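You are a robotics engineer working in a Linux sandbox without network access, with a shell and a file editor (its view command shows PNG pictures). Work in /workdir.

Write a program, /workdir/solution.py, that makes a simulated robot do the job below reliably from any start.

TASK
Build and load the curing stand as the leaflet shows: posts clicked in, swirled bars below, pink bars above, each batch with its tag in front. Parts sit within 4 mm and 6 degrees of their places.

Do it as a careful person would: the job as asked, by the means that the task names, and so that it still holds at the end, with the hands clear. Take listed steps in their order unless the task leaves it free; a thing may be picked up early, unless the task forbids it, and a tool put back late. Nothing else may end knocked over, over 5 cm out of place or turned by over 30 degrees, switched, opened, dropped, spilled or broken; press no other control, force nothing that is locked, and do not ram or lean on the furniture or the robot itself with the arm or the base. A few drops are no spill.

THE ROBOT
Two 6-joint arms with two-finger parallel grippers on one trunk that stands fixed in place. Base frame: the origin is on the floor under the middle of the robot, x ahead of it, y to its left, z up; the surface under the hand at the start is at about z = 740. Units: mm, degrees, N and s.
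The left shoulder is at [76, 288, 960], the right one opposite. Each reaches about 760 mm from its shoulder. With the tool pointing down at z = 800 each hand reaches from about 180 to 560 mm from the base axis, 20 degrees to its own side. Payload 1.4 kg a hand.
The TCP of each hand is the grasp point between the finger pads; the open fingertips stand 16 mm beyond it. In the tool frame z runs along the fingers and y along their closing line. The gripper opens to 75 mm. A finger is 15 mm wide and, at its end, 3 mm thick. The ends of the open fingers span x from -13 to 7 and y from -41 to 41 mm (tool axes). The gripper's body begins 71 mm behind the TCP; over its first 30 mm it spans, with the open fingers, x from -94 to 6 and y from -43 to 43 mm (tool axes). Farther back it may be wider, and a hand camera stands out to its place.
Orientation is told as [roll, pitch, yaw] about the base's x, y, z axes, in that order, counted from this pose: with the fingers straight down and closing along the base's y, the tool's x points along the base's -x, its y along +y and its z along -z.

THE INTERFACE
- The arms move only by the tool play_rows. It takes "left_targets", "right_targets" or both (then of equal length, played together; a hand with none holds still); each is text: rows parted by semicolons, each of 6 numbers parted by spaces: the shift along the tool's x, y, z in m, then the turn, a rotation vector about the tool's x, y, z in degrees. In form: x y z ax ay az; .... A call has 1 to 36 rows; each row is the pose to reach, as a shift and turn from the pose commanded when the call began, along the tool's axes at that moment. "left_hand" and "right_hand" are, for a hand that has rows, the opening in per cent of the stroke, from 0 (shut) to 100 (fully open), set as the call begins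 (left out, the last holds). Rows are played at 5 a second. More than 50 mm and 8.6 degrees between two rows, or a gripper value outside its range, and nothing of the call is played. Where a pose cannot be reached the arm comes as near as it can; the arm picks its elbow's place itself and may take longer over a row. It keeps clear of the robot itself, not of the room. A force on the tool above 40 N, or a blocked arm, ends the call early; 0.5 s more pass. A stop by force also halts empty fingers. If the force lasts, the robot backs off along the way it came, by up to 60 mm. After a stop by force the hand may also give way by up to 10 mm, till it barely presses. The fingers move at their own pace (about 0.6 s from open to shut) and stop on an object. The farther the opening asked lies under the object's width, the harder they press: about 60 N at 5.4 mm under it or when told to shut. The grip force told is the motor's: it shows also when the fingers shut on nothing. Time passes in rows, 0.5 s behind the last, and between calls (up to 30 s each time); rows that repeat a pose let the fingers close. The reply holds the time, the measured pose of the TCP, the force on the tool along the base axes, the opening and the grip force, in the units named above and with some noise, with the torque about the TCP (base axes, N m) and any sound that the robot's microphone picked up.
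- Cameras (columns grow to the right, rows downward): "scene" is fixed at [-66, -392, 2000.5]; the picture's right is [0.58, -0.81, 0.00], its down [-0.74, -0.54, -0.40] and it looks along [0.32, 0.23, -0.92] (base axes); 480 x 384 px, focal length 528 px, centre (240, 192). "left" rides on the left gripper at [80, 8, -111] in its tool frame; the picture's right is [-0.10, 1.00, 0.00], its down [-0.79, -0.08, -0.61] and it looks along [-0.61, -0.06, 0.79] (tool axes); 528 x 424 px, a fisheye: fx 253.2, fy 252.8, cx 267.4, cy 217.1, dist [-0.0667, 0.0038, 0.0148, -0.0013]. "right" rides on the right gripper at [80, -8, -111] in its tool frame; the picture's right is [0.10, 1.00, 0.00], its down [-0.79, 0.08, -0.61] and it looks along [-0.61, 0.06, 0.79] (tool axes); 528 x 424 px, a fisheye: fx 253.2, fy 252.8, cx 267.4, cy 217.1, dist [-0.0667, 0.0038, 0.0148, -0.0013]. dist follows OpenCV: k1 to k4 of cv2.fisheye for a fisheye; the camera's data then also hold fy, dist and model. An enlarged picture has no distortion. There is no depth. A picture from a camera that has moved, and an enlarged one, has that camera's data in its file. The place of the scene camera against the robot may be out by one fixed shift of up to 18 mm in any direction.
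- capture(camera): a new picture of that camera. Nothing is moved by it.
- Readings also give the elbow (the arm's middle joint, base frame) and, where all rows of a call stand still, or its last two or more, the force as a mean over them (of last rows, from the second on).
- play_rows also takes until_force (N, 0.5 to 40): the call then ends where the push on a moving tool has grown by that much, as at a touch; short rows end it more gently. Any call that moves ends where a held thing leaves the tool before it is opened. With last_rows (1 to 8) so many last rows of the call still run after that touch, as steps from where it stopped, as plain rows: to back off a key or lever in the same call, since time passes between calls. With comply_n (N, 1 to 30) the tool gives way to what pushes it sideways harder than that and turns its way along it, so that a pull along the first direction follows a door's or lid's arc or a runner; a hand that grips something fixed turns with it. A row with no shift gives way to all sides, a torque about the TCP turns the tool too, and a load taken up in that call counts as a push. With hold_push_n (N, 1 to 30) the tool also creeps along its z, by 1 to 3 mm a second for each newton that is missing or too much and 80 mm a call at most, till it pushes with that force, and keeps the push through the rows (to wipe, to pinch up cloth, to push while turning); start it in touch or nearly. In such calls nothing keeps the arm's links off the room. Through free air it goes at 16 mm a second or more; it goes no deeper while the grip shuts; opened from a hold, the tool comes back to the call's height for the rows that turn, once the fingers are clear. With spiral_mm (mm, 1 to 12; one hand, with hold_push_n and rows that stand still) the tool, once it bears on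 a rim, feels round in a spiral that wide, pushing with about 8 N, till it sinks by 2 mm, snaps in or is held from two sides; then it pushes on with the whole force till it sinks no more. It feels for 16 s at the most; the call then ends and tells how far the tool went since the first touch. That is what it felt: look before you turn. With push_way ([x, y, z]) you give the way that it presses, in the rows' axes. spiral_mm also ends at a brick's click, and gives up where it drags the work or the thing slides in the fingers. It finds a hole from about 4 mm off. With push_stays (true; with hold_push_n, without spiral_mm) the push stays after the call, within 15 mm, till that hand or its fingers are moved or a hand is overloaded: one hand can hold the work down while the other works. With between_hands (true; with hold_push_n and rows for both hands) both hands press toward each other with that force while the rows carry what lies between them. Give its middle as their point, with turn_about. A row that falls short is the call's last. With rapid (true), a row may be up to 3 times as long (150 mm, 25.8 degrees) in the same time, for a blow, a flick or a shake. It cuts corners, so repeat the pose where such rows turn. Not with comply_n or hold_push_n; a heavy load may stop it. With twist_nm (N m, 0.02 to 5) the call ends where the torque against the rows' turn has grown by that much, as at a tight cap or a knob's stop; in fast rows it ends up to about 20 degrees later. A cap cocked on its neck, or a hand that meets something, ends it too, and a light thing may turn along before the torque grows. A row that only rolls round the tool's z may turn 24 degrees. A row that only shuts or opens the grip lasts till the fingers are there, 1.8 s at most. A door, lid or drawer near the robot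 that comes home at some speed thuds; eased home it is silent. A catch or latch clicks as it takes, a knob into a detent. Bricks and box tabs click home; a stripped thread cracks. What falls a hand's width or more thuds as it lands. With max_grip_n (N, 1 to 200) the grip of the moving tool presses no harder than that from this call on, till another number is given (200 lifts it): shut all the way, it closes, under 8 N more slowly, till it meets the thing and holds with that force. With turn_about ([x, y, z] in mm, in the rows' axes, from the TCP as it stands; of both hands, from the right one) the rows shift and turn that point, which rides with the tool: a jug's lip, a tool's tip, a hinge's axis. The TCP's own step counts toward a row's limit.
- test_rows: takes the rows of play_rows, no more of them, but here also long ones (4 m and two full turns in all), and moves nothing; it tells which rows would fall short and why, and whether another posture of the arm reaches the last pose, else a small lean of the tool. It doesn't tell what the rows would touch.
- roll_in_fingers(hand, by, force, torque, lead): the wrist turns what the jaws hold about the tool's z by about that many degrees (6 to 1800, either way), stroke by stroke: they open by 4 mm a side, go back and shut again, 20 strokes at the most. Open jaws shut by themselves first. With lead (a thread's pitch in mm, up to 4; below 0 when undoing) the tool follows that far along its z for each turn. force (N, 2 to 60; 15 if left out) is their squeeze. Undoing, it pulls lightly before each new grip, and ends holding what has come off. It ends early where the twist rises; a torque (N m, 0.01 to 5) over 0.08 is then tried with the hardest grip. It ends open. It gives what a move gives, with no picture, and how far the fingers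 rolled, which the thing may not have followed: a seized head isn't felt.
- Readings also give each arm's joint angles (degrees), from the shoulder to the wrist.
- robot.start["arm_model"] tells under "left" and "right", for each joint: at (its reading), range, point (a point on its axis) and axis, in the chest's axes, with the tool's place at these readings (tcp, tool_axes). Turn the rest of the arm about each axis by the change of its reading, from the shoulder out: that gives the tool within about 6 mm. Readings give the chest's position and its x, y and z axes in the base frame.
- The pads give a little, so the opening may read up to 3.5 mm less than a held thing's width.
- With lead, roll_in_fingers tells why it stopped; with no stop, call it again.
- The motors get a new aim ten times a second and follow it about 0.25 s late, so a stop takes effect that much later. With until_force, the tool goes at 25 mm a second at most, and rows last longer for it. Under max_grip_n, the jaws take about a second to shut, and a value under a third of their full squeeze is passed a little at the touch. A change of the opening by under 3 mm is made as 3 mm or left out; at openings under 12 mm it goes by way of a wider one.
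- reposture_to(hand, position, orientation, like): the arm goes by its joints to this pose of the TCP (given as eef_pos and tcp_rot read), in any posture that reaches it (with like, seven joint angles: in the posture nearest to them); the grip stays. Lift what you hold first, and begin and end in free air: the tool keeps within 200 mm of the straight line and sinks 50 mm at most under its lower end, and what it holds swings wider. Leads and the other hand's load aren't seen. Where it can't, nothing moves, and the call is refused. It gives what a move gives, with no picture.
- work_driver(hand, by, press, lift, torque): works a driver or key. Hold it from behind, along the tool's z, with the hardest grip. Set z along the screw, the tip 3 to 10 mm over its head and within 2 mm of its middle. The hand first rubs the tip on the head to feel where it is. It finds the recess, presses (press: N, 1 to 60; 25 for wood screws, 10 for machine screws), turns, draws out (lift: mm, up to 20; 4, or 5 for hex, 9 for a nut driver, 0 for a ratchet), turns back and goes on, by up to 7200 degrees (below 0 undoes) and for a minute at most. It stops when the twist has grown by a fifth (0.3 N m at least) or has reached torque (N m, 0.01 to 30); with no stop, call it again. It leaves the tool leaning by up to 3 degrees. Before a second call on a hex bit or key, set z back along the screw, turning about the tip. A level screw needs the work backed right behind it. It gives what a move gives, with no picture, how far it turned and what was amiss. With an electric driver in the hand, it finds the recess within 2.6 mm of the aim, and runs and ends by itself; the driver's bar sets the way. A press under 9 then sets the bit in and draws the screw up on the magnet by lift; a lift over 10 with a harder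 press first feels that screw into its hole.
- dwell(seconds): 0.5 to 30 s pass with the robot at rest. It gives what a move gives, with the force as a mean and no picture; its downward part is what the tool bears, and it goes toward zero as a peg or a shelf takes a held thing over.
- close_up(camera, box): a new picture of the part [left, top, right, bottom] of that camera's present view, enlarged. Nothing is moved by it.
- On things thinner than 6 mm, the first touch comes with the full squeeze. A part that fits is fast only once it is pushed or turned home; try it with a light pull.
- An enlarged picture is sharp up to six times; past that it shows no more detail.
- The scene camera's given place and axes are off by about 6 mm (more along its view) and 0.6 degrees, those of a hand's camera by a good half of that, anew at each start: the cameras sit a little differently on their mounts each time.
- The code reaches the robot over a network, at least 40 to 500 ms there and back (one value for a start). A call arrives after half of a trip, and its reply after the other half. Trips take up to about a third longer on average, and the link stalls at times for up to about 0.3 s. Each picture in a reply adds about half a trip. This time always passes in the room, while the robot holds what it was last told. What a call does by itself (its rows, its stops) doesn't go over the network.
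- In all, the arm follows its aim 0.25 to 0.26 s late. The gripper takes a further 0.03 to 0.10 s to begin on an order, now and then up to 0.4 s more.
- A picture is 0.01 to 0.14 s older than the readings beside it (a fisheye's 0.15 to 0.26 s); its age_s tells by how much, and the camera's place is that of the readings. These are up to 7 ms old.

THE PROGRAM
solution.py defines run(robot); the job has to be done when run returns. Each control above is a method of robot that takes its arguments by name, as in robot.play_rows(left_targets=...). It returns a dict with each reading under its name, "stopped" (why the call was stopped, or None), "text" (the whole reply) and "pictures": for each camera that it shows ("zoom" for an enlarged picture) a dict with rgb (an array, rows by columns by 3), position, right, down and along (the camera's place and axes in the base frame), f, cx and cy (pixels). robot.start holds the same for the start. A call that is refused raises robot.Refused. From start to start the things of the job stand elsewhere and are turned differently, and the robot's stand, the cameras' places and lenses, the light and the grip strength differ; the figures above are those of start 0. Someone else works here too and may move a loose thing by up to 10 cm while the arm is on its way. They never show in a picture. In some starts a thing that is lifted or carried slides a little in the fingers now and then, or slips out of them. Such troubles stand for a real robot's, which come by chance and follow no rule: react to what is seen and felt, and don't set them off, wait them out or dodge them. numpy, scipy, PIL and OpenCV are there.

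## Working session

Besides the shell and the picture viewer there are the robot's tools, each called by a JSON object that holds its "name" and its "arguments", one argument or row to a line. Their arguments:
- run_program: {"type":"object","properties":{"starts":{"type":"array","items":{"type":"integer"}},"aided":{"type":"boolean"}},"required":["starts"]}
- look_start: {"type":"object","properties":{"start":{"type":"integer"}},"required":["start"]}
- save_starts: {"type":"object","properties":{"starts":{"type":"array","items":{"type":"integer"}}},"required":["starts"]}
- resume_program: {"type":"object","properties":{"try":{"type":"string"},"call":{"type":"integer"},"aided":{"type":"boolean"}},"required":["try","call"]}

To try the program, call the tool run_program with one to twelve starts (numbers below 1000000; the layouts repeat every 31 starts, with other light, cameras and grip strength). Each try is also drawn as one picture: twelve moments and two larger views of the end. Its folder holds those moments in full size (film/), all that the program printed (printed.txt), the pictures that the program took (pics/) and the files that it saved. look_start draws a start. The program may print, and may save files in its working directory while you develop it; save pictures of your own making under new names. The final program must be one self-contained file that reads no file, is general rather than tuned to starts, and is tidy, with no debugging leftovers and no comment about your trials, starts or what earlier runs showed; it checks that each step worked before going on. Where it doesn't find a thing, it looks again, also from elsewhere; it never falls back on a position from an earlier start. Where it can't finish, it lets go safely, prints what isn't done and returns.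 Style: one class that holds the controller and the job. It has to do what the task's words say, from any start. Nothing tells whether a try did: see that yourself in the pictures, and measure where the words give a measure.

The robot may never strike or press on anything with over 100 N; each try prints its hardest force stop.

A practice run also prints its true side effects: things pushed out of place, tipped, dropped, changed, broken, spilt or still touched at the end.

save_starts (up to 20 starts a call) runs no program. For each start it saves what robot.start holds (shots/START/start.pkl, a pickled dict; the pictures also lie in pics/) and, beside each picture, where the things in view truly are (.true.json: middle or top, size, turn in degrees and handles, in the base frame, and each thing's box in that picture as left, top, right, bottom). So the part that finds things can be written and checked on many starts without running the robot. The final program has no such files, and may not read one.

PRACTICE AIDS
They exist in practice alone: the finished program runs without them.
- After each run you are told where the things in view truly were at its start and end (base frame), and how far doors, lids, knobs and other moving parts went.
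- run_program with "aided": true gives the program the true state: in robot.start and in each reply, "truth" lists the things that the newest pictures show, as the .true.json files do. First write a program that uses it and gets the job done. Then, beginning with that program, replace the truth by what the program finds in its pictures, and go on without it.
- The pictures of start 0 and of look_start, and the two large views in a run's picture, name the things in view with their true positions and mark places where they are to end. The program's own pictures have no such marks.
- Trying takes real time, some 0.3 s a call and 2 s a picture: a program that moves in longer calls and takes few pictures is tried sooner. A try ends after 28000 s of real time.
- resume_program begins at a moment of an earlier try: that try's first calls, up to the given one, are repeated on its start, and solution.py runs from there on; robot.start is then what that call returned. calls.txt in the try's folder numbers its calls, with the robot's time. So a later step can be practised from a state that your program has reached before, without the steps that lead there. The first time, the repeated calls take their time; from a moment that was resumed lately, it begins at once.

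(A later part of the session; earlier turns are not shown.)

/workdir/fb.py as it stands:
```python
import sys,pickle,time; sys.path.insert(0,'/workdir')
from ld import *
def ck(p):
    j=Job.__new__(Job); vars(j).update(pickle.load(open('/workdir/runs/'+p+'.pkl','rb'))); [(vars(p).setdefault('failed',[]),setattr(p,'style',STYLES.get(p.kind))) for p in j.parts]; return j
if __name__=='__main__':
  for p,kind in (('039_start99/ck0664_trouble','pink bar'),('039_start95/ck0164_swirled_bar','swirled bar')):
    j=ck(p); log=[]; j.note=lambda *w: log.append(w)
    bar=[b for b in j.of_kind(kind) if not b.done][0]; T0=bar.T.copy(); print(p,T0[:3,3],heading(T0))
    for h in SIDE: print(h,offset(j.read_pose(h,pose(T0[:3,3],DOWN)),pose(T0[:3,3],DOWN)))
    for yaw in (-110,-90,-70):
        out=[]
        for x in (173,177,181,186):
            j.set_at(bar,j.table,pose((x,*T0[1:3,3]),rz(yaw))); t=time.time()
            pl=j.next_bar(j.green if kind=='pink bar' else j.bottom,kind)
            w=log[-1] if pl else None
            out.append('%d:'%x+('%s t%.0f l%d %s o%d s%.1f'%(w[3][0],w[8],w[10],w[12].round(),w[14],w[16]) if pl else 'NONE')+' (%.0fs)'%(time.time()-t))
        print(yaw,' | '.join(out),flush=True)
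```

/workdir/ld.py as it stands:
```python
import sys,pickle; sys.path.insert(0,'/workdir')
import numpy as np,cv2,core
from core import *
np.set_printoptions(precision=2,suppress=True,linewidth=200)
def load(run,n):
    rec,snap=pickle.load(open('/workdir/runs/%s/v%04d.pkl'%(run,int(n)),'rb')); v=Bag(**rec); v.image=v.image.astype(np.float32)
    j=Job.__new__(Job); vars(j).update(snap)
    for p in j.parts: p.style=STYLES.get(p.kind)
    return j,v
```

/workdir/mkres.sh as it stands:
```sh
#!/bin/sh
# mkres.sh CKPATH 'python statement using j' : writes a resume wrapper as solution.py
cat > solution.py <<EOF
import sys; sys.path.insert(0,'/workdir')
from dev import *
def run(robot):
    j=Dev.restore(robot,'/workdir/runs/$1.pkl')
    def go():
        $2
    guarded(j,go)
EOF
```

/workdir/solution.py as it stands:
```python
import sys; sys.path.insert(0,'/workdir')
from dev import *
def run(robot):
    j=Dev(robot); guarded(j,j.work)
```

```bash
cd /workdir && sed -i "s/    for p in j.parts: p.style=STYLES.get(p.kind)/    for p in j.parts: p.style=STYLES.get(p.kind); vars(p).setdefault('origin',None)/" ld.py && sed -i "s/vars(p).setdefault('failed',\[\]),/vars(p).setdefault('failed',[]),vars(p).setdefault('origin',None),/" fb.py && ls runs/049_start133/ck*trouble* runs/051_start139/ck*trouble* runs/042_start16/ck*trouble* runs/044_start45/ck* ; cat tflat.py; cat lg.sh; X='TROUBLE|STOP|GIVEUP|refound' sh lg.sh runs/049_start133; sh mkres.sh 049_start133/ck0615_trouble "j.recover(j.task.part); j.build()"; cat solution.py
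```

```text
runs/042_start16/ck0536_trouble.pkl
runs/042_start16/ck0672_trouble.pkl
runs/042_start16/ck0674_trouble.pkl
runs/042_start16/ck0676_trouble.pkl
runs/042_start16/ck0678_trouble.pkl
runs/042_start16/ck0680_trouble.pkl
runs/042_start16/ck0682_trouble.pkl
runs/042_start16/ck0684_trouble.pkl
runs/044_start45/ck0029_swirled_bar.pkl
runs/044_start45/ck0041_trouble.pkl
runs/044_start45/ck0072_end.pkl
runs/049_start133/ck0186_trouble.pkl
runs/049_start133/ck0615_trouble.pkl
runs/051_start139/ck0726_trouble.pkl
"""replays refind_part on saved views, then plans the righting"""
from fb import *
import glob
for a in sys.argv[1:]:
    run,n=a.split(':'); n=int(n); j=ck('%s/ck%04d_trouble'%(run,n)); part=j.task.part
    vs=[k for k in sorted(int(f[-8:-4]) for f in glob.glob('runs/%s/v0*.pkl'%run)) if k>n][:5]
    views=[load(run,k)[1] for k in vs]; j2=load(run,vs[2])[0]; j2.parts[part.number].T=part.T; j=j2; part=j.parts[part.number]
    j.note=lambda *w: print('  ',*[np.round(x,2) if isinstance(x,(float,np.ndarray)) else x for x in w])
    j.views_round=lambda *a: iter(views); j.survey_bars=lambda *a: print('   survey'); t=time.time()
    print(run,vs); j.refind_part(part,j.task.hand); print('   %.0fs'%(time.time()-t))
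    for _ in range(2):
        if part.T is None or part.style is BAR_STYLE: break
        t=time.time(); pl=j.righting(part)
        if pl is None: print('   NO PLAN %.0fs'%(time.time()-t)); break
        T=j.table.T@pl.seat; print('   to',T[:3,3],'q',j.posture(pl.hand,j.ends(pl)[0]),j.posture(pl.hand,j.ends(pl)[1]),pl.brushing,'%.0fs'%(time.time()-t))
        if pl.brushing: break
        flat=part.style is FLAT_STYLE
        j.set_at(part,j.table,pose(T[:3,3],rz(heading(T@pose(R=rz(90)))-(0 if flat else 90)))); j.rename(part,('tall ' if flat else '')+plain(part.kind))
#!/bin/sh
# lg.sh run [from] [to] : compact log
awk -v a=${2:-0} -v b=${3:-99999} '($1~/^[0-9]+$/) && $1>=a && $1<=b' $1/log.txt | grep -v -E "${X:- glide | pulse | look |CHECKPOINT}" | sed -e 's/\([ [-]\)0\.\([0-9]\)/\1.\2/g' | cut -c1-${W:-200}
1 2 glide left [-1.20 -.20 -2.70 -.20 .40 .00] q [22.9 7.9 98.4 73.7 .00 -22.9] [-.09 -.19 -.50 .20 .00 .09] [-1.00 1.00 -1.00 -1.00 -1.00 1.00]
2 6 glide right [1.40 .60 .80 -.10 -.20 -.00] q [-22.9 7.9 98.4 73.7 -.00 22.9] [-.21 .01 .20 -.00 -.00 .21] [-1.00 -1.00 1.00 -1.00 -1.00 1.00]
3 10 glide left [-.28 -.11 -.40 .00 .20 -.40] q [-20.4 12.7 89.3 78.0 .00 20.4] [.04 -.24 .14 -.21 .10 .26] [-1.00 1.00 -1.00 1.00 1.00 1.00]
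4 10 look left [320.0 190.5 987.3] jump [-5.1 5.4 2.66 1.65 .91 .11] g0.99
5 15 glide left [.73 -.86 -1.46 .29 -.06 .24] q [-33.2 18.4 82.4 77.7 -1.21 33.0] [.13 -.27 .10 .14 -.31 -.46] [-1.00 1.00 1.00 -1.00 -1.00 1.00]
6 15 look left [311.6 105.0 982.6] jump [-2.01 -.05 -.94 .25 .36 1.29] b0.98 g1.00
7 21 glide left [-1.38 1.89 .90 .55 .12 -.03] q [-35.2 48.6 50.4 60.7 11.3 31.8] [.00 .06 .05 -.60 -.39 .08] [-1.00 1.00 1.00 -1.00 1.00 -1.00]
8 21 look left [482.6 17.0 915.4] jump [.52 -.94 -.63 -.30 -.08 .32] b1.00
8 21 look left [482.8 16.9 915.4] jump [.25 -.13 -.00 -.01 -.09 -.01] b1.00 r0.81
9 28 glide left [-.05 .13 -.20 -.17 .14 .11] q [-21.1 45.5 55.9 76.9 -1.01 -60.7] [-.11 -.15 .25 -.19 .19 -.08] [1.00 -1.00 1.00 1.00 -1.00 -1.00]
10 28 look left [481.9 177.1 914.1] jump [.73 -.89 -1.01 .35 -.04 -.12] b0.99 g1.00 r1.00
11 31 glide left [-.61 -1.08 .36 -.21 -.25 -.48] q [-34.3 38.8 67.0 72.3 -1.34 -47.4] [.15 .33 -.43 .42 .06 .27] [-1.00 -1.00 1.00 -1.00 -1.00 1.00]
12 31 look left [413.6 96.3 915.3] jump [-.05 2.08 -.00 .25 .02 .48] b1.00 g0.99 r1.00
13 35 glide left [1.35 .19 .80 -.28 -.37 -.02] q [-45.8 17.4 98.9 61.7 -1.49 -36.4] [-.18 .23 -.15 .35 .01 .23] [-1.00 -1.00 1.00 -1.00 -1.00 1.00]
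14 35 look left [295.2 95.5 915.9] jump [.18 -.26 -.14 .00 .24 -.08] b0.99 g1.00 r0.84
14 35 bar swirled bar .93 [583.5 156.2] -90.88
14 35 bar swirled bar .93 [427.6 166.2] -89.49
14 35 bar swirled bar .91 [260.5 123.8] 79.42
14 35 bar swirled bar .87 [374.1 112.4] -92.00
14 35 bar swirled bar .85 [323.5 137.4] -81.63
14 35 bar swirled bar .85 [485.6 132.1] 77.22
15 47 glide left [-.87 1.12 .87 .60 -.25 -.00] q [23.0 7.7 98.5 71.9 -1.42 -25.1] [.02 .50 -.37 .34 -.42 .02] [1.00 -1.00 1.00 -1.00 .00 1.00]
16 51 glide right [-4.3 1.00 -1.40 .40 .90 -.20] q [14.8 12.0 90.1 77.9 .00 -14.8] [-.04 .15 -.70 -.24 -.60 .24] [1.00 1.00 -1.00 1.00 1.00 -1.00]
17 51 look right [324.9 -215.0 985.9] jump [-3.2 .58 2.28 -.03 .82 -1.78] b1.00 g1.00 r1.00
18 57 glide right [2.05 -1.51 .03 -.37 -.34 .31] q [14.5 36.1 72.3 49.5 -5.5 -11.7] [.06 -.11 .12 .25 .17 -.58] [-1.00 1.00 1.00 -1.00 -1.00 1.00]
19 57 look right [518.6 -185.3 913.7] jump [-4.8 3.7 -1.30 .10 .21 .33] b1.00 r0.96
20 64 glide right [-1.97 -.84 -1.28 -.00 .47 -.10] q [-.83 44.1 58.5 76.3 -.27 82.3] [.07 -.08 -.15 -.31 .03 .03] [-1.00 1.00 -1.00 1.00 1.00 1.00]
21 64 look right [506.4 -348.6 913.0] jump [2.40 -.76 -.76 .53 -.40 -.16] b0.99 g0.95 r1.00
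22 69 glide right [2.00 -.43 .51 .00 -.48 -.25] q [1.65 21.4 94.2 64.0 -.77 80.0] [.05 -.04 .26 .28 .03 .21] [1.00 -1.00 1.00 -1.00 -1.00 -1.00]
23 69 look right [414.7 -334.0 915.3] jump [-.76 -.80 -.16 .03 .16 -.24] b0.99 g0.98
24 72 glide right [-.54 -.10 .18 .10 -.56 -.18] q [3.0 -4.3 123.8 60.0 -.80 78.9] [.11 .63 -.51 .37 -.10 .09] [1.00 -1.00 1.00 -1.00 .00 -1.00]
25 72 look right [294.0 -331.6 916.3] jump [.97 .66 .82 -.10 .20 .08] b0.99 g1.00 r1.00
25 72 bar pink bar .99 [623.0 -361.5] 73.21
25 72 bar pink bar .97 [447.9 -377.7] -91.50
25 72 bar pink bar .96 [242.8 -360.1] 82.29
25 72 bar pink bar .95 [319.5 -398.5] -76.79
25 72 bar pink bar .93 [382.7 -359.6] 84.17
25 72 bar pink bar .90 [508.2 -393.2] -89.03
25 72 plan swirled bar 10 right turn 0 0 tilt 10.00 lean 0 at [.00 .00 13.0] open 52 spare 8 [12.0 12.2] J3 65.59
25 72 CHECKPOINT swirled_bar
27 87 glide right [-1.44 -.58 -3.2 -.16 .12 .15] q [64.6 50.5 65.6 53.2 1.93 16.3] [-.17 -.08 -.51 .42 .03 .05] [1.00 1.00 1.00 -1.00 1.00 -1.00]
28 87 look right [262.4 115.1 823.5] jump [3.7 -5.0 -3.1 -.44 -.29 -.25] b1.00 g1.00
28 87 follow swirled bar 10 [.34 .60 1.15 .24 .07 .11] .98
28 87 follow swirled bar 8 [.79 1.20 .10 .18 .04 .30] .87
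29 90   pulse [.41 -.69 -.42 .38 .49 -.47] [.40 -.60 -.80 1.10 .70 -.30]
30 92   pulse [.00 .00 .00 -.14 -.43 .00] [.00 .00 .00 -.20 -.30 .10]
30 92 trim right 2.8y* 1.0x .5y [-.25 -.80 .73 -.20 -.05 .25] st [.20 .09 -.10 -.12 -.03 .12]
31 95 glide right [-.51 .20 -.54 -.04 .05 -.10] q [65.2 53.0 69.7 46.2 2.37 16.1] [-.01 -.09 -.01 -.03 -.03 .11] [.00 1.00 1.00 -1.00 .00 .00]
31 95 trim right .8x [-.76 -.58 -.56 -.23 -.00 .15] st [.20 .09 -.10 -.12 -.03 .12]
31 95 at grasp [-.75 -.59 -.55 -.23 -.00 .15]
32 98 closed 27.80 26.00
33 98 look right [256.7 120.2 787.5] jump [-1.47 2.34 .40 .02 -.01 .29] b1.00 g1.00
34 98 foot .12 .71
35 102 glide right [-.79 -4.1 -3.3 -.81 .36 -.02] q [64.9 51.2 68.7 48.9 2.47 15.9] [.07 -.06 -.55 -.20 .07 -.12] [-1.00 -1.00 -1.00 1.00 1.00 -1.00]
37 112 glide right [.42 -.92 .10 -.23 -.18 -.18] q [8.1 39.2 88.9 40.5 -1.31 -4.7] [.04 .08 -.05 .21 .29 .19] [-1.00 1.00 1.00 -1.00 -1.00 -1.00]
38 112 look right [468.6 -238.4 817.2] jump [-.79 1.42 2.84 .30 -.21 -.01] b1.00 r1.00
38 112 grip swirled bar [-.16 -.05 -2.61 -.02 -.16 .14] .94
38 112 miss [4.1 -.10 -6.4 -.04 .61 -.02]
39 114   pulse [.00 1.24 -.54 -.24 .00 .00] [.10 2.40 -.90 .00 .10 .10]
40 116   pulse [-.20 -.94 .00 .18 .00 .00] [-.20 -1.50 .00 .60 .00 .00]
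41 118   pulse [.00 .57 .00 -.45 .00 .00] [.00 .90 .00 -.40 .00 .00]
41 118 trim right 4.6x* 2.8y* 2.5x* .8z [-1.19 -.01 -2.05 -.01 .39 .02] st [.20 -.21 -.20 -.11 -.03 .12]
42 118 look right [469.4 -240.4 808.5] jump [.36 -1.47 -.42 -.12 -.03 -.28] b1.00 r1.00
42 118 grip swirled bar [.14 .14 -.12 .23 -.04 -.05] .93
42 118 miss [-.12 1.57 2.66 -.09 -.37 .37]
43 120   pulse [.27 -.32 .00 .00 .00 .00] [.20 -.10 .00 .10 .10 .00]
43 120 trim right 2.2y* .9z [-.75 -.08 -2.11 .19 .38 -.25] st [.23 -.12 -.20 -.11 -.03 .12]
44 120 look right [469.2 -238.6 808.6] jump [-.31 .07 -.43 -.08 .01 .11] b0.99 r1.00
44 120 grip swirled bar [.03 -.16 -.07 .06 .05 .09] .93
44 120 miss [.06 -.34 2.71 -.19 -.41 -.02]
46 123 grip swirled bar [.04 -.04 -.02 .03 -.03 -.06] .90
46 123 in [-1.21 -.54 -6.3 .16 .83 -.10] seen [-.61 .10 -5.5 .15 .82 -.04] [-.50 1.30 -.30]
47 126 glide right [.97 .97 1.96 .11 .04 .09] q [8.3 41.8 89.3 38.4 -1.70 -4.8] [-.10 -.10 .53 -.56 -.10 .01] [1.00 .00 1.00 -1.00 -1.00 .00]
47 126 down [.98 1.02 -.03 .11 .04 .09] [3.8 -.10 -.50]
48 126 grip swirled bar [-.10 .00 .13 -.04 .01 .05] .86
48 126 seen [1.40 .42 .53 .21 .06 .02]
50 132 glide right [-1.32 -.43 -.76 -.04 .64 -.00] q [8.4 38.0 85.3 46.0 -1.69 -4.7] [.09 -.36 .39 -.67 -.09 -.01] [.00 -1.00 -1.00 1.00 .00 .00]
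51 132 look right [466.9 -238.8 837.9] jump [-.39 -.26 -.46 .02 .10 -.13] b1.00 g1.00 r1.00
51 132 result swirled bar [.49 .33 -.22 -.52 -1.11 -.30] .96
51 132 plan swirled bar 8 right turn 180 0 tilt 20.00 lean 0 at [.00 .00 13.0] open 38 spare 8 [5.0 4.7] J3 60.59
51 132 CHECKPOINT swirled_bar
52 140 glide right [-.73 -.79 .33 -.18 -.03 .49] q [57.3 53.4 60.6 49.5 12.7 41.5] [-.05 .16 -.21 -.22 .08 -.45] [1.00 1.00 1.00 -1.00 1.00 1.00]
53 140 look right [326.7 130.1 827.1] jump [2.85 -1.90 -2.18 .04 -.12 .05] g1.00
53 140 follow swirled bar 8 [-1.27 .46 .03 .13 .06 -.34] .87
53 140 follow swirled bar 9 [-.16 .71 -.64 .16 .01 -.88] .87
54 142   pulse [.42 -.22 .00 -.16 .00 -1.31] [.60 -.60 .30 -.50 .00 -1.80]
54 142 trim right 2.5x* .6y [-.77 .84 1.68 .19 -.04 -.25] st [.16 -.22 -.20 -.21 -.03 .02]
55 142 look right [321.4 134.2 831.4] jump [-.71 .63 .80 -.03 .12 -.04] g1.00
55 142 follow swirled bar 8 [1.98 -.22 .63 .25 .09 .02] .87
55 142 poise [-3.5 1.66 1.84 -.09 -.04 -.30]
56 145   pulse [-.45 .22 .00 .00 .23 .68] [-.70 .00 .10 .00 .10 .80]
56 145 trim right 2.3x* .9x [1.35 -1.31 1.81 .06 -.19 -.18] st [.06 -.13 -.20 -.21 .02 -.03]
57 145 look right [326.8 130.4 830.5] jump [.47 -.84 -.82 -.00 -.09 .09] g1.00
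57 145 follow swirled bar 8 [-1.93 .27 -.08 .30 .07 .27] .96
57 145 poise [3.7 -2.22 1.16 -.24 -.32 -.37]
58 147   pulse [.35 .00 .00 -.20 .37 .00] [.40 .00 .30 -.40 .30 .00]
58 147 trim right 2.5x* .2x [.31 .21 .15 -.07 -.19 .06] st [.04 -.13 -.20 -.29 .05 -.03]
59 147 look right [323.0 133.4 830.0] jump [-.31 .50 .47 -.00 .05 -.01] g1.00
59 147 follow swirled bar 8 [1.58 -.60 .12 .30 .11 -.50] .96
59 147 poise [-1.55 1.35 .49 -.36 -.26 .55]
60 151 glide right [-.95 -.56 .02 -.04 .03 .00] q [57.6 55.6 65.7 41.5 13.0 40.9] [-.09 .16 -.38 .22 .06 .06] [.00 1.00 1.00 -1.00 .00 .00]
61 153   pulse [-.41 .00 .00 -.26 .33 -.23] [-.50 -.10 .00 -.10 .30 -.30]
61 153 trim right 2.6x* .4x [.44 -.08 .62 -.05 .02 -.09] st [-.00 -.13 -.20 -.22 .06 -.06]
61 153 at grasp [.44 -.06 .63 -.05 .02 -.08]
62 156 closed 27.70 30.40
63 156 look right [324.2 132.6 787.4] jump [-.23 .61 -.46 .05 -.01 .06] g1.00
64 156 foot .91 .29
65 159 glide right [-.45 -3.2 -3.3 -.45 .30 -.18] q [57.2 53.7 64.8 44.2 13.3 40.6] [.20 -.03 -.51 .06 -.01 -.04] [-1.00 -1.00 -1.00 1.00 1.00 1.00]
67 169 glide right [-.97 -.05 .35 .14 .37 -.31] q [15.6 33.1 100.1 25.8 -5.1 -11.3] [.01 .03 .18 -.50 -.09 .38] [-1.00 1.00 1.00 -1.00 -1.00 -1.00]
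68 169 look right [464.5 -188.8 816.7] jump [-1.34 2.40 2.76 .03 -.14 .20] b0.97 r1.00
68 169 grip swirled bar [.02 -.25 -.08 .09 .03 .13] .98
68 169 miss [7.9 -1.41 -9.0 -.24 -.23 -.07]
69 172   pulse [-.32 1.46 .00 -1.42 -.19 .31] [-.20 2.50 .00 -1.50 -.20 .40]
70 174   pulse [.00 -1.01 .00 .00 .00 .00] [.10 -1.00 .00 .00 .00 .00]
71 175   pulse [.00 .00 .00 -.20 -.30 .11] [.00 .00 .00 -.20 -.20 .30]
71 175 trim right 8.8x* 3.2z* 1.3y .8w [-.07 .60 -.04 -.30 -.10 .45] st [.05 -.22 -.20 -.25 .10 -.17]
72 175 look right [468.2 -192.0 807.0] jump [.18 -1.53 -.53 -.10 .08 -.20] b0.97 r1.00
72 175 grip swirled bar [.00 .00 -.00 -.02 .01 .03] .96
72 175 miss [-.28 1.52 .60 .41 -.03 -.23]
73 178   pulse [.00 .00 .00 .00 .36 -.14] [-.10 .00 .00 .00 .50 .00]
73 178 trim right 2.2y .5w [-.27 .01 -.70 .04 .16 .31] st [.05 -.22 -.20 -.25 .05 -.12]
74 178 look right [467.8 -190.8 807.0] jump [-.09 -.11 .06 -.05 -.00 .01] b0.97 r1.00
74 178 grip swirled bar [-.09 .03 .06 .04 .04 -.04] .97
74 178 miss [.25 -.28 .57 -.04 -.18 -.35]
76 181 grip swirled bar [.09 -.00 -.07 -.04 -.02 .04] .95
76 181 in [-1.20 -.02 -6.6 -.18 .91 .46] seen [-.56 .04 -6.1 -.14 .88 .40] [-2.10 -.70 .90]
77 184 glide right [-.92 -.25 1.75 -.05 .32 .10] q [15.4 36.0 101.3 22.3 -5.1 -11.4] [.04 .21 .26 -.71 .02 -.08] [.00 1.00 1.00 -1.00 -1.00 -1.00]
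77 184 down [-.98 -.24 -.25 -.05 .32 .10] [4.0 .80 6.4]
78 184 grip swirled bar [-.02 -.01 .04 .00 -.04 -.01] .96
78 184 seen [-.48 .08 .56 .02 .23 .17]
80 191 glide right [-2.22 -.67 -3.4 -.12 .46 .06] q [15.5 31.3 97.6 30.8 -5.0 -11.2] [-.02 -.24 -.45 .20 -.03 -.02] [.00 -1.00 -1.00 1.00 .00 .00]
81 191 look right [461.8 -192.4 832.8] jump [-.48 -.19 -.76 .01 .09 -.06] b0.98 r1.00
81 191 result swirled bar [-1.07 .14 -.07 -.13 -.92 .38] .92
81 191 plan swirled bar 9 right turn 180 0 tilt 20.00 lean 0 at [.00 .00 13.0] open 48 spare 8 [10.0 9.1] J3 59.07
81 191 CHECKPOINT swirled_bar
82 200 glide right [-1.81 .68 -1.73 -.21 -.13 .46] q [51.4 54.2 59.1 48.9 11.1 35.7] [-.22 .04 -.33 .27 .17 -.28] [1.00 1.00 1.00 -1.00 1.00 1.00]
83 200 look right [372.3 105.1 825.6] jump [1.67 -2.11 -.81 -.16 -.41 -.17] b1.00 g1.00
83 200 follow swirled bar 9 [-.47 1.40 .36 -.22 .04 1.12] .99
83 200 follow swirled bar 11 [-.39 2.49 .10 -.05 -.05 -.21] .80
84 202   pulse [.00 .21 -.95 .76 .65 .50] [-.10 .20 -.90 .90 .70 .50]
85 204   pulse [.23 .40 -.65 .31 .00 .00] [.20 .00 .00 .00 -.10 -.10]
85 204 trim right 1.8y* 1.6y* .7x [-1.04 -.78 -.14 .18 -.18 -.07] st [.06 -.12 -.08 -.21 .02 -.12]
86 207 glide right [-1.20 -1.11 -1.78 -.42 .29 -.09] q [51.7 57.2 62.8 42.4 11.6 36.5] [-.06 -.26 .18 -.44 .06 .07] [.00 1.00 1.00 -1.00 .00 .00]
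87 208   pulse [.00 .15 -.63 .00 .00 .20] [.00 .00 -.40 .00 .00 .00]
87 208 trim right 2.2x* .8x [-.85 -.39 .22 .06 -.17 -.07] st [.06 -.06 .02 -.21 .02 -.03]
87 208 at grasp [-.87 -.44 .22 .06 -.17 -.07]
88 211 closed 27.70 31.10
89 211 look right [370.9 108.5 786.6] jump [-.33 .81 -.35 -.03 -.04 .05] b1.00 g1.00
90 211 foot .65 -2.35
91 216 glide right [-.21 -2.25 -.36 -.16 .17 -.09] q [51.6 56.3 60.0 46.3 11.7 36.6] [.19 .21 -.46 .01 -.01 .03] [-1.00 -1.00 -1.00 1.00 1.00 1.00]
93 225 glide right [-.67 .16 -.51 .05 .07 -.26] q [21.8 36.6 94.4 28.7 -6.8 -17.2] [-.01 .06 -.11 .04 .04 .27] [-1.00 1.00 1.00 -1.00 -1.00 -1.00]
94 225 look right [464.6 -140.0 815.1] jump [-1.77 3.1 2.15 .25 .27 .35] b0.98 r1.00
94 225 grip swirled bar [-.05 -.26 .02 -.12 -.00 .17] .93
94 225 miss [7.4 -1.86 -7.6 -.17 -.29 -.32]
95 228   pulse [-.44 1.19 .00 -1.22 -.21 .19] [-.40 2.10 .00 -1.50 -.20 .30]
96 229   pulse [.00 -.81 .00 .00 .00 .00] [-.10 -.60 .00 .10 .00 .00]
96 229 trim right 8.2x* 2.5z* .9y [-.23 -.76 -1.47 -.10 .18 .01] st [.07 -.07 .02 -.31 .03 -.08]
97 229 look right [468.9 -144.9 804.8] jump [.51 -1.31 -1.04 -.09 .03 -.18] b0.98 r1.00
97 229 grip swirled bar [.03 .08 -.04 .19 -.01 .07] .88
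< truncated lines 195-806 >
...ight [.16 -.70 -.23 .16 .10 -.12] q [-18.1 6.5 133.1 28.9 -17.4 -55.2] [.26 -.19 .16 -.04 -.18 -.12] [-1.00 1.00 1.00 -1.00 -1.00 -1.00]
526 1163 look right [316.3 -396.8 831.3] jump [1.94 .85 2.31 .40 -.18 .23] b0.99
526 1163 follow pink bar 15 [.59 2.45 -.08 -.14 -.02 -.19] .98
526 1163 follow pink bar 14 [1.40 .89 -.48 -.12 -.26 -.10] .90
527 1166   pulse [.69 .00 .72 -.41 -.71 -.84] [.90 .00 1.50 -.80 -.80 -1.20]
528 1167   pulse [.00 .00 -.59 .17 .00 .00] [.20 .00 -.70 .30 .00 .00]
528 1167 trim right 1.6y* 2.3x* .8y [.73 1.15 -.54 .05 -.01 .13] st [-.13 -.01 -.17 -.22 .10 -.05]
529 1172 glide right [-.60 .23 .01 .06 -.15 -.03] q [-17.3 13.8 137.5 17.4 -18.1 -56.3] [.02 .24 -.29 .26 -.09 -.10] [.00 1.00 1.00 -1.00 .00 .00]
530 1173   pulse [.00 .00 .00 .00 -.43 .00] [.10 .00 .00 -.10 -.50 -.10]
530 1173 trim right 1.4y .5y [.13 .48 .11 -.42 -.10 .13] st [-.13 -.01 -.17 -.22 .07 -.05]
530 1173 at grasp [.11 .44 .08 -.42 -.10 .14]
531 1176 closed 27.80 26.50
532 1179 glide right [-1.02 -.23 -.88 -.09 .16 .06] q [-17.5 10.3 136.0 22.4 -18.1 -56.2] [-.02 -.12 -.16 .16 .18 -.08] [-1.00 -1.00 -1.00 1.00 1.00 1.00]
534 1188 glide right [-2.87 .07 -2.47 -.36 .36 .09] q [33.0 40.0 64.9 56.2 -11.0 -28.2] [-.22 .06 -.63 .04 .11 .07] [1.00 1.00 -1.00 1.00 1.00 1.00]
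535 1188 look right [462.8 -50.4 913.3] jump [-.71 -2.30 -1.21 -.31 .05 -.50] b0.81 g0.95
535 1188 grip pink bar [-1.29 -.18 .22 .13 -.72 .01] .99
535 1188 miss [6.4 4.0 -2.50 .49 .37 .41]
536 1191   pulse [-.27 1.27 -1.41 -.27 .72 .47] [-.30 2.10 -2.30 .00 .90 .60]
537 1193   pulse [.00 -.29 -.25 .51 .00 .00] [.00 .00 -.10 .50 .00 .10]
538 1194   pulse [.00 -.19 -.27 .00 .00 -.19] [.10 .00 -.20 .00 .00 -.10]
539 1196   pulse [.00 .00 .00 .10 -.21 .07] [.10 .00 .00 .10 -.10 .20]
540 1197   pulse [.00 .00 .00 .00 -.45 -.38] [.00 .00 .00 .00 -.50 -.50]
540 1197 trim right 7.1x* 1.6y* 1.2z* 1.4y 1.4y .9z [-.67 .28 -2.14 -.42 -.06 -.08] st [-.14 .07 -.18 -.11 .01 -.17]
541 1197 look right [467.9 -46.1 908.3] jump [-.58 .57 -.39 .00 .05 .10] b0.82 g0.94
541 1197 grip pink bar [-.15 -.07 -.06 -.08 -.07 .04] 1.00
541 1197 miss [.96 -.82 2.61 .52 .05 -.10]
543 1201 grip pink bar [-.95 -.03 .57 -.08 .08 .00] .99
543 1201 in [-1.91 1.28 -8.6 -1.15 .70 .11] seen [-1.31 1.12 -8.2 -1.10 .69 .06] [-10.7 -8.2 -3.1]
544 1204 glide right [-.09 .07 2.39 -.33 -.35 .07] q [32.7 42.1 65.6 54.1 -10.2 -27.8] [-.20 .24 .27 -.28 .48 -.11] [-1.00 -1.00 1.00 -1.00 1.00 1.00]
544 1204 down [.03 -.03 .42 -.34 -.35 .08] [9.3 7.0 2.00]
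545 1204 grip pink bar [-.01 -.03 -.03 -.05 .05 -.01] .98
545 1204 seen [-.84 1.22 .09 -.56 -.27 .24]
547 1210 glide right [-.45 .83 -.66 -.08 .06 .06] q [32.8 42.1 55.8 63.1 -10.2 -27.6] [-.18 -.15 .11 -.07 .14 .03] [.00 1.00 -1.00 1.00 .00 .00]
548 1210 look right [469.2 -44.6 939.4] jump [-.55 .40 -.13 -.07 .05 .07] b0.89 g0.97
548 1210 result pink bar [-1.06 1.23 .33 -.09 -.23 .30] .95
548 1210 plan pink bar 14 right turn 180 0 tilt 10.00 lean 0 at [.00 .00 13.0] open 52 spare 8 [11.9 13.6] J3 114.60
548 1210 CHECKPOINT pink_bar
550 1221 glide right [1.39 -1.51 -.11 -.51 -.25 -.15] q [-12.5 20.6 114.6 42.3 -10.3 -81.4] [.04 -.02 -.00 .36 .45 .09] [-1.00 1.00 1.00 -1.00 -1.00 -1.00]
551 1221 look right [383.4 -357.9 831.9] jump [1.27 .33 2.46 .49 -.17 .12] p0.99
551 1221 follow pink bar 14 [-2.09 -1.03 .24 -.06 .07 -.15] .99
551 1221 follow pink bar 17 [-.38 -.48 -.22 -.14 .01 -.31] .92
552 1223   pulse [.00 -.21 .81 .00 .00 .00] [.10 -.10 1.30 .00 .10 .00]
553 1225   pulse [.00 -.20 -.42 -.20 -.23 -.15] [.00 -.10 -.90 -.10 .00 .00]
554 1226   pulse [.00 .00 .44 .00 -.21 -.16] [.00 .00 .30 .00 .00 .00]
555 1228   pulse [.00 .00 .00 .31 -.50 .00] [.10 .00 .00 .70 -.30 .00]
555 1228 trim right 3.3x* 2.6x* 2.1x* 1.1x 1.0y [-1.09 1.49 .79 .10 .50 .35] st [-.14 .16 -.32 -.17 .28 -.04]
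556 1232 glide right [-.07 .92 -1.09 -.01 -.26 .06] q [-12.3 26.0 118.8 33.2 -10.9 -81.5] [-.11 .14 -.54 .64 -.04 .02] [.00 1.00 1.00 -1.00 .00 .00]
557 1233   pulse [-.34 .00 -.18 .00 .00 .00] [-.20 .00 -.10 .00 .00 .00]
558 1235   pulse [.00 .00 .00 -.32 -.34 .00] [.10 .00 .00 -.20 -.20 .00]
559 1236   pulse [.00 .00 .00 .00 -.41 .00] [.10 .00 .00 .00 -.30 .00]
559 1236 trim right 2.4y* 1.3y 1.3y .6y [-.36 .61 -.63 -.53 -.01 .47] st [-.08 .16 -.29 -.12 .38 -.04]
559 1236 at grasp [-.38 .58 -.66 -.54 -.01 .47]
560 1240 closed 27.80 26.60
561 1242 glide right [-.72 .80 -.14 .19 .32 -.01] q [-12.5 23.2 117.6 36.8 -10.9 -81.6] [-.13 -.09 .11 -.35 -.13 .09] [-1.00 -1.00 -1.00 1.00 1.00 -1.00]
563 1254 glide right [1.87 1.48 -.21 .28 -.25 -.17] q [26.1 44.2 57.2 67.7 -4.9 -22.4] [-.03 -.21 .31 .18 -.06 .19] [1.00 -1.00 1.00 -1.00 -1.00 -1.00]
564 1254 look right [469.0 -96.4 914.0] jump [-.72 -1.58 -3.1 -.38 .27 -.23] b0.88 g0.98
564 1254 grip pink bar [-1.81 -.12 .72 -.09 -.49 -.05] .98
564 1254 miss [2.40 1.63 -3.3 .22 .50 .54]
565 1257   pulse [.00 .77 -.53 .00 .48 .53] [-.10 .70 -.20 -.10 .70 .80]
566 1258   pulse [.00 .18 -.60 .00 -.15 -.24] [.00 .10 -1.10 .40 -.30 -.20]
567 1260   pulse [.00 .36 .00 .00 .21 .00] [.00 .30 .00 .10 .20 .00]
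568 1262   pulse [.00 .00 .00 -.15 -.27 .00] [.00 .00 .00 -.20 -.40 .00]
568 1262 trim right 2.7x* 2.6x* 1.1z* 1.3x .7y [.19 -.30 .42 -.23 -.30 .06] st [-.08 .25 -.29 -.14 .18 -.12]
569 1262 look right [471.4 -95.2 911.5] jump [.03 .36 .33 -.05 -.09 -.04] b0.89 g0.99
569 1262 grip pink bar [-.19 -.15 .00 -.05 .14 -.10] .98
569 1262 miss [-.11 .29 -.88 .32 .27 .08]
571 1265 grip pink bar [-.14 -.03 .41 -.22 -.09 .03] .98
571 1265 in [.66 .53 -4.2 -.84 .32 .01] seen [.86 .48 -3.3 -.82 .23 -.02] [-1.80 -1.40 -.30]
572 1268 glide right [.87 -.47 2.16 -.13 -.04 .03] q [25.8 45.5 59.3 64.7 -3.9 -21.9] [.00 -.19 .75 -.63 .16 -.06] [-1.00 -1.00 1.00 -1.00 1.00 1.00]
572 1268 down [.91 -.49 .20 -.12 -.04 .03] [10.8 6.7 1.20]
573 1268 grip pink bar [-.15 -.08 .10 -.02 .09 -.06] .97
573 1268 seen [-.01 1.01 .01 -.35 -.15 .13]
575 1275 glide right [-1.68 -.50 .68 -.09 .06 .08] q [25.8 46.1 47.4 75.0 -4.0 -21.6] [-.01 .46 -.59 .01 .10 -.02] [.00 1.00 -1.00 1.00 .00 .00]
576 1275 look right [469.2 -95.3 945.3] jump [-.76 .88 .73 .03 -.08 .07] b0.89 g0.97
576 1275 result pink bar [.01 1.23 .10 -.16 .02 .34] 1.00
576 1275 plan pink bar 17 right turn 0 0 tilt 10.00 lean 0 at [.00 .00 13.0] open 48 spare 8 [10.0 11.9] J3 94.80
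576 1275 CHECKPOINT pink_bar
578 1285 glide right [1.07 -1.02 .52 .21 -.02 -.11] q [-13.2 33.4 94.8 48.5 -10.3 -76.4] [.12 -.19 .40 -.28 -.24 .07] [-1.00 1.00 1.00 -1.00 -1.00 -1.00]
579 1285 look right [445.8 -377.4 832.7] jump [1.04 .31 2.26 .54 -.08 .20] p0.87
579 1285 follow pink bar 17 [-.54 -.18 .29 -.03 .06 .08] .98
579 1285 follow pink bar 13 [-.57 -1.03 -.23 -.08 .02 .02] .87
580 1288   pulse [.27 -.20 .84 -.46 -.72 -.26] [.40 -.40 1.30 -.60 -1.00 -.20]
581 1289   pulse [.00 .00 .00 -.36 .12 .00] [-.10 .00 -.10 .00 .10 .00]
581 1289 trim right 1.9x* 1.1x .9x [-1.32 .80 -.15 -.04 .24 .16] st [-.13 .16 -.39 -.10 .09 -.10]
582 1293 glide right [.46 -.47 .20 -.09 -.16 -.06] q [-13.0 37.6 99.0 40.3 -11.0 -76.6] [.05 .10 -.08 .14 .09 -.02] [.00 1.00 1.00 -1.00 .00 .00]
582 1293 trim right .9x [-.86 .33 .17 -.13 .08 .10] st [-.13 .16 -.39 -.10 .09 -.10]
582 1293 at grasp [-.86 .32 .18 -.13 .07 .10]
583 1296 closed 27.70 30.40
584 1298 glide right [-2.69 1.01 -.76 .06 .55 .10] q [-13.1 35.6 97.5 43.7 -10.9 -76.7] [-.06 -.04 -.18 -.32 -.02 .03] [.00 -1.00 -1.00 1.00 1.00 .00]
586 1310 glide right [-1.26 2.74 .83 -.07 -.21 .47] q [20.5 39.5 65.1 64.5 -3.9 -16.8] [-.43 .17 -.13 .12 .11 -.14] [1.00 -1.00 1.00 -1.00 1.00 1.00]
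587 1310 look right [468.0 -143.6 916.3] jump [.31 -1.93 -2.67 -.50 .08 -.34] b0.88 g0.98
587 1310 grip pink bar [-2.76 -.14 1.39 -.16 -.44 .02] .88
587 1310 miss [6.0 1.12 -5.6 .75 .56 -.08]
588 1312   pulse [-.51 1.27 -.80 -.44 .87 .25] [-.60 1.90 -.90 -.80 1.20 .40]
589 1314   pulse [.00 -.39 -.25 .62 -.21 -.21] [.00 -.40 .00 .70 -.20 -.20]
590 1315   pulse [.00 .00 .00 -.30 -.15 .00] [.00 .00 .00 -.60 .00 .00]
591 1317   pulse [.00 .00 .00 .29 .00 .00] [.00 .00 .00 .30 .10 .00]
591 1317 trim right 6.6x* 1.9y* 1.8x 1.5x .7z [-.23 .10 -1.80 .10 -.00 .06] st [-.17 .06 -.30 -.34 .05 -.16]
592 1317 look right [472.2 -141.3 909.4] jump [-.90 1.95 .44 .08 -.00 .19] b0.89 g0.99
592 1317 grip pink bar [-.04 -.12 .13 -.12 -.44 .06] .87
592 1317 miss [.81 -2.58 1.03 -.08 .48 -.35]
593 1319   pulse [-.37 .26 -.59 .58 .00 .00] [-.30 .10 -.20 .80 .00 .00]
594 1321   pulse [.00 .32 -.68 .00 .00 .00] [.00 .30 -.60 .00 .00 .00]
594 1321 trim right 3.7y* 3.4x* .9x [-.92 .01 -.27 -.04 -.08 .03] st [-.13 .14 -.17 -.40 .05 -.16]
595 1321 look right [473.0 -144.3 910.5] jump [.19 -.52 .16 -.02 -.03 -.05] b0.88 g0.98
595 1321 grip pink bar [-.06 .05 .20 -.01 -.04 -.02] .85
595 1321 miss [.52 .89 -.02 .06 .16 .08]
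597 1324 grip pink bar [.07 -.08 -.53 -.17 .31 -.08] .85
597 1324 in [.08 -.78 -6.1 -.41 .87 -.20] seen [.39 -.65 -5.3 -.42 .83 -.16] [-4.8 -1.40 .30]
598 1327 glide right [-1.41 .60 2.36 -.08 .19 .16] q [20.0 41.4 66.4 62.0 -2.75 -16.3] [-.17 .15 .24 -.63 .05 -.03] [1.00 -1.00 1.00 -1.00 1.00 1.00]
598 1327 down [-1.44 .58 .41 -.08 .18 .16] [11.9 3.4 1.50]
599 1327 grip pink bar [-.10 -.07 .02 .00 .02 -.05] .85
599 1327 seen [-.89 -1.12 .10 -.25 .13 -.08]
601 1333 glide right [-1.81 -1.79 -1.07 -.21 .35 -.14] q [20.2 41.0 56.8 71.2 -2.84 -16.2] [.12 .16 -.57 -.01 .06 -.01] [.00 1.00 -1.00 1.00 .00 .00]
602 1333 look right [470.5 -144.9 941.1] jump [.04 -.40 .29 .01 -.05 -.08] b0.84 g0.99
602 1333 result pink bar [-.67 -.97 .06 -1.05 .25 .04] .98
602 1333 plan pink bar 13 right turn 180 0 tilt 10.00 lean 0 at [.00 .00 13.0] open 52 spare 8 [12.0 20.0] J3 69.85
602 1333 CHECKPOINT pink_bar
604 1344 glide right [.43 -.57 -.90 .13 -.38 -.03] q [-11.2 47.9 69.9 63.8 8.9 104.4] [.14 .19 -.55 .60 -.22 -.21] [-1.00 1.00 1.00 -1.00 1.00 1.00]
605 1344 look right [505.1 -405.5 829.3] jump [1.45 .26 .37 .10 -.08 .02] b0.52
607 1347 look right [505.0 -405.7 829.0] jump [-.05 .05 .05 .01 -.01 .02] b0.49
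607 1347 follow pink bar 13 [1.42 2.66 -.67 .14 -.04 -.34] .98
608 1350   pulse [.41 .00 .00 .28 .00 -.73] [.40 .00 .00 1.00 -.10 -1.00]
609 1351   pulse [.00 .17 -.25 -.57 .00 .18] [-.10 .30 -.70 -.10 .00 .00]
609 1351 trim right 2.1y* 2.4x* .5y [-.66 -.72 .61 .15 .28 -.22] st [-.13 .08 -.27 -.30 .05 -.18]
610 1355 glide right [-.46 -.25 .43 .01 .03 -.10] q [-11.0 51.3 73.7 56.7 9.0 103.6] [.08 .14 -.21 .01 .04 .03] [.00 1.00 1.00 -1.00 .00 .00]
611 1356   pulse [.00 .00 .00 -.21 .38 .00] [.00 -.10 -.10 -.20 .10 .00]
612 1358   pulse [.00 .00 .00 .00 .44 .00] [.00 .00 .00 .20 .60 .00]
612 1358 trim right 1.1x 1.4y .5r [-.42 .43 .69 .77 .04 -.37] st [-.13 .08 -.27 -.30 .08 -.18]
612 1358 at grasp [-.39 .47 .74 .77 .03 -.38]
613 1361 closed 27.70 31.00
614 1364 glide right [.19 -.60 4.2 -.23 -.12 .01] q [-10.9 49.5 72.5 59.4 8.9 103.7] [.01 .42 .22 -.47 .24 -.08] [1.00 -1.00 -1.00 1.00 -1.00 1.00]
615 1373 CHECKPOINT trouble
616 1376 glide right [-1.35 -.19 -1.43 -.06 .38 -.00] q [12.8 35.4 62.8 70.2 -1.86 -3.6] [.02 .00 -.25 -.15 -.06 -.04] [.00 1.00 -1.00 1.00 .00 .00]
617 1381 glide right [.36 -.25 -.56 -.09 .02 .18] q [12.6 2.96 120.2 26.2 -.11 2.20] [.01 -.14 .03 .03 -.11 -.30] [-1.00 1.00 1.00 -1.00 1.00 1.00]
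618 1381 look right [400.1 -224.1 909.5] jump [-.55 .81 1.48 -.02 .22 .24] b0.43 g0.77
619 1387 glide right [-.45 -.74 .11 -.15 .42 -.17] q [23.5 38.0 56.4 78.6 -8.7 -53.5] [.05 -.39 .62 -.66 .01 .13] [1.00 1.00 -1.00 1.00 -1.00 -1.00]
620 1387 look right [448.1 -119.7 964.7] jump [-.56 -.29 -2.45 -.01 -.25 -.35] b0.82 g0.86
621 1395 glide right [2.48 1.53 -.12 .33 -.44 .05] q [7.9 43.0 57.1 79.6 -.44 52.1] [-.02 -.14 .37 .38 -.24 -.03] [-1.00 1.00 1.00 -1.00 1.00 1.00]
622 1395 look right [481.0 -276.2 930.3] jump [.17 -.34 .48 .37 .09 .17] b0.87 g0.65 r0.94
623 1409 glide right [-2.04 .38 -.15 .00 .06 -.19] q [10.4 17.5 102.8 29.0 .68 4.2] [-.10 .39 -.61 .23 .08 .21] [1.00 1.00 1.00 -1.00 1.00 -1.00]
624 1409 look right [469.9 -226.0 910.4] jump [1.63 -1.67 2.00 -.46 -.21 -.24] b0.62 g0.74
625 1421 glide right [-1.93 -1.35 .05 -.13 .39 -.11] q [15.0 31.3 76.7 71.5 -.08 .01] [.10 .03 -.23 -.32 .02 .01] [1.00 1.00 -1.00 1.00 -1.00 -1.00]
626 1421 look right [405.9 -207.5 928.0] jump [-.56 1.26 -2.13 .05 .04 -.00] b0.44 g0.72
627 1436 glide right [1.10 .28 -.16 -.11 -.17 .19] q [-.37 44.6 57.6 77.5 -.66 82.9] [-.07 -.12 .09 .09 .14 -.12] [-1.00 -1.00 1.00 -1.00 -1.00 1.00]
628 1436 look right [505.1 -348.2 915.5] jump [-.96 .60 .66 .23 .06 .26] b0.57 r1.00
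629 1440 glide right [.51 -1.24 .61 .08 -.27 -.15] q [1.57 22.4 92.8 64.7 -.86 80.7] [.27 .15 .05 .09 -.06 -.12] [1.00 -1.00 1.00 -1.00 -1.00 -1.00]
630 1440 look right [415.0 -337.6 915.8] jump [1.56 -.61 -.25 -.29 .44 -.20] b0.62 g0.59
631 1444 glide right [1.01 1.64 1.38 .06 -.32 -.34] q [2.23 -4.1 123.5 60.2 -.58 80.2] [-.27 .12 .29 -.01 .02 .62] [1.00 -1.00 1.00 -1.00 1.00 -1.00]
632 1444 look right [293.2 -334.5 916.7] jump [-.76 -.48 -.46 .00 -.05 -.02] b0.51
632 1444 bar pink bar .99 [621.5 -366.0] -106.89
633 1450 glide right [-.06 -.99 -1.11 -.34 .17 .14] q [-17.4 5.6 113.7 60.3 -.68 99.9] [-.03 -.12 -.19 .26 .32 -.21] [-1.00 1.00 1.00 -1.00 -1.00 1.00]
634 1450 look right [323.5 -431.0 914.5] jump [.65 .57 .61 .18 -.29 -.05] b0.64
635 1454 glide right [-1.36 .31 -.95 .28 .42 .00] q [-12.2 30.7 80.5 68.4 -.89 94.7] [.11 -.24 .23 -.51 -.19 -.01] [1.00 1.00 -1.00 1.00 1.00 -1.00]
636 1454 look right [440.2 -430.8 913.8] jump [-1.31 -.61 -.33 -.14 .20 .36] b0.61
637 1459 glide right [-2.09 -.00 -.81 .11 .54 -.24] q [-10.5 43.9 58.8 76.6 -.70 92.6] [.05 -.21 .08 -.56 -.00 .19] [1.00 1.00 -1.00 1.00 .00 -1.00]
638 1459 look right [493.9 -428.5 914.5] jump [.94 -.12 .24 .04 -.24 -.29] b0.44 r1.00
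639 1465 glide right [-.37 2.44 1.37 .13 -.42 .28] q [3.3 28.9 73.1 77.7 -.65 79.1] [-.32 .53 -.44 .43 -.05 .14] [1.00 -1.00 1.00 -1.00 .00 -1.00]
640 1465 look right [445.6 -321.2 961.2] jump [-.08 .33 -.17 -.04 .22 -.10] b0.63 g0.74 r1.00
641 1468 glide right [.64 2.77 -.14 .19 -.24 .29] q [14.5 29.6 72.0 77.9 -.55 68.0] [-.32 .03 .08 .28 -.15 .04] [1.00 1.00 1.00 -1.00 .00 -1.00]
642 1468 look right [438.9 -244.3 960.3] jump [.08 -.50 .50 .22 .02 .06] b0.92 g0.73 r0.74
643 1472 glide right [.05 -1.15 -.00 .17 -.16 -.15] q [22.2 3.3 106.1 70.3 -.71 60.3] [.20 .33 -.29 .32 -.11 -.14] [1.00 -1.00 1.00 -1.00 -1.00 -1.00]
644 1472 look right [313.2 -240.9 958.7] jump [-.16 .54 -1.61 -.13 -.03 .10] b0.59 g0.68
645 1478 glide left [.16 -.94 -1.58 -.13 -.17 -.31] q [23.0 7.8 98.3 72.3 -1.35 -23.9] [.11 .07 -.45 .46 .25 .20] [-1.00 1.00 1.00 -1.00 -1.00 1.00]
646 1484 glide right [-.37 .73 .02 .32 .85 .44] q [-22.7 8.9 97.4 73.3 -.32 25.1] [-.13 -.68 .70 -.93 -.02 -.21] [-1.00 1.00 -1.00 1.00 1.00 -1.00]
646 1484 CHECKPOINT end
import sys; sys.path.insert(0,'/workdir')
from dev import *
def run(robot):
    j=Dev.restore(robot,'/workdir/runs/049_start133/ck0615_trouble.pkl')
    def go():
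        j.recover(j.task.part); j.build()
    guarded(j,go)
```

{"name": "resume_program", "arguments": {
  "try": "049_start133",
  "call": 615
}}

```text
start 133: the program ran to its end; ended at 1694 s after 126 calls; force stops 0; side effects: none; picture: runs/052_start133/film.png
truly, at the start (base frame, mm): bottom slatted shelf middle [470.0, -122.0, 748.0], turned -89.0 degrees; green-ended shelf middle [285.0, -132.0, 748.0], turned -89.0 degrees; swirled soap bar middle [267.0, 124.0, 770.0], turned -101.0 degrees; swirled soap bar middle [330.0, 137.0, 770.0], turned -82.0 degrees; swirled soap bar middle [380.0, 111.0, 770.0], turned -92.0 degrees; swirled soap bar middle [434.0, 165.0, 770.0], turned -90.0 degrees; swirled soap bar middle [492.0, 130.0, 770.0], turned -103.0 degrees; swirled soap bar middle [590.0, 153.0, 770.0], turned -91.0 degrees; batch tag middle [607.0, 32.0, 764.0], turned -96.0 degrees; rose clay soap bar middle [246.0, -363.0, 770.0], turned -98.0 degrees; rose clay soap bar middle [323.0, -402.0, 770.0], turned -77.0 degrees; rose clay soap bar middle [386.0, -363.0, 770.0], turned -96.0 degrees; rose clay soap bar middle [451.0, -382.0, 770.0], turned -92.0 degrees; rose clay soap bar middle [511.0, -398.0, 770.0], turned -89.0 degrees; rose clay soap bar middle [626.0, -367.0, 770.0], turned -107.0 degrees; batch tag middle [578.0, -237.0, 764.0], turned -96.0 degrees
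truly, at the end (base frame, mm): bottom slatted shelf middle [470.0, -121.0, 748.0], turned -89.0 degrees; green-ended shelf middle [471.0, -121.0, 851.0], turned -89.0 degrees; swirled soap bar middle [481.0, -240.0, 778.0], turned -179.0 degrees; swirled soap bar middle [479.0, -193.0, 778.0], turned -178.0 degrees; swirled soap bar middle [478.0, -145.0, 778.0], turned -179.0 degrees; swirled soap bar middle [477.0, -97.0, 778.0], turned 2.0 degrees; swirled soap bar middle [477.0, -50.0, 778.0], turned 2.0 degrees; swirled soap bar middle [477.0, -2.0, 778.0], turned 2.0 degrees; batch tag middle [411.0, -122.0, 763.0], turned -89.0 degrees; rose clay soap bar middle [477.0, 0.0, 880.0], turned 2.0 degrees; rose clay soap bar middle [477.0, -47.0, 880.0], turned 2.0 degrees; rose clay soap bar middle [479.0, -95.0, 880.0], turned 2.0 degrees; rose clay soap bar middle [480.0, -145.0, 880.0], turned 2.0 degrees; rose clay soap bar middle [484.0, -239.0, 880.0], turned -178.0 degrees; rose clay soap bar middle [482.0, -192.0, 880.0], turned 2.0 degrees; batch tag middle [414.0, -123.0, 865.0], turned -89.0 degrees
```

```bash
cd /workdir && cat runs/052_start133/printed.txt; grep -E "plan|refound|TROUBLE|STOP|closed|set down|result|drawn|BLOCKED" runs/052_start133/log.txt | cut -c1-180
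```

```text
622 1396 refound flat pink bar 0.79 [482.2 -258.6 875.8] 6.53 [('flat pink bar', np.float64(0.79)), ('flat pink bar', np.float64(0.78))]
622 1396 plan flat pink bar 13 right turn 0 0 tilt 45.00 lean 0 at [-21.5 0.00 8.0] open 75 spare 8 [5.7 6.2] J3 125.37
628 1427 closed 59.70 30.00
634 1450 set down [0.23 3.1 0.81 0.74 -0.42 -0.02] [-1.30 -1.50 5.2]
637 1457 result tall pink bar [0.05 0.34 0.16 0.03 -0.01 0.34] 0.96
637 1457 plan pink bar 18 right turn 180 0 tilt 10.00 lean 14 at [0.00 0.00 13.0] open 52 spare 8 [6.9 9.1] J3 45.58
650 1486 closed 27.70 31.10
666 1520 result pink bar [0.43 0.63 0.21 -0.33 -0.30 -0.10] 0.99
666 1520 plan tall pink bar 13 right turn 0 0 tilt -30.00 lean 0 at [10.0 0.00 24.0] open 52 spare 8 [12.0 18.9] J3 96.75
671 1536 closed 27.70 30.60
679 1559 set down [1.95 -1.80 1.81 -1.08 -0.50 0.52] [-0.70 -0.50 6.4]
684 1569 result pink bar [-0.97 -0.19 1.15 -0.30 0.17 0.53] 0.91
684 1569 plan pink bar 13 right turn 0 0 tilt 10.00 lean 0 at [0.00 0.00 13.0] open 52 spare 8 [12.0 20.0] J3 136.39
689 1587 closed 27.70 30.00
705 1618 result pink bar [0.75 1.36 0.29 -0.17 0.23 0.25] 0.99
705 1618 plan rose tag 20 right turn 0 0 tilt 20.00 lean 0 at [0.00 0.00 13.0] open 74 spare 8 [12.0 19.5] J3 62.76
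714 1642 closed 49.50 13.30
739 1685 result rose tag [-0.22 -0.62 0.84 -0.18 0.31 -0.03] 1.00
```

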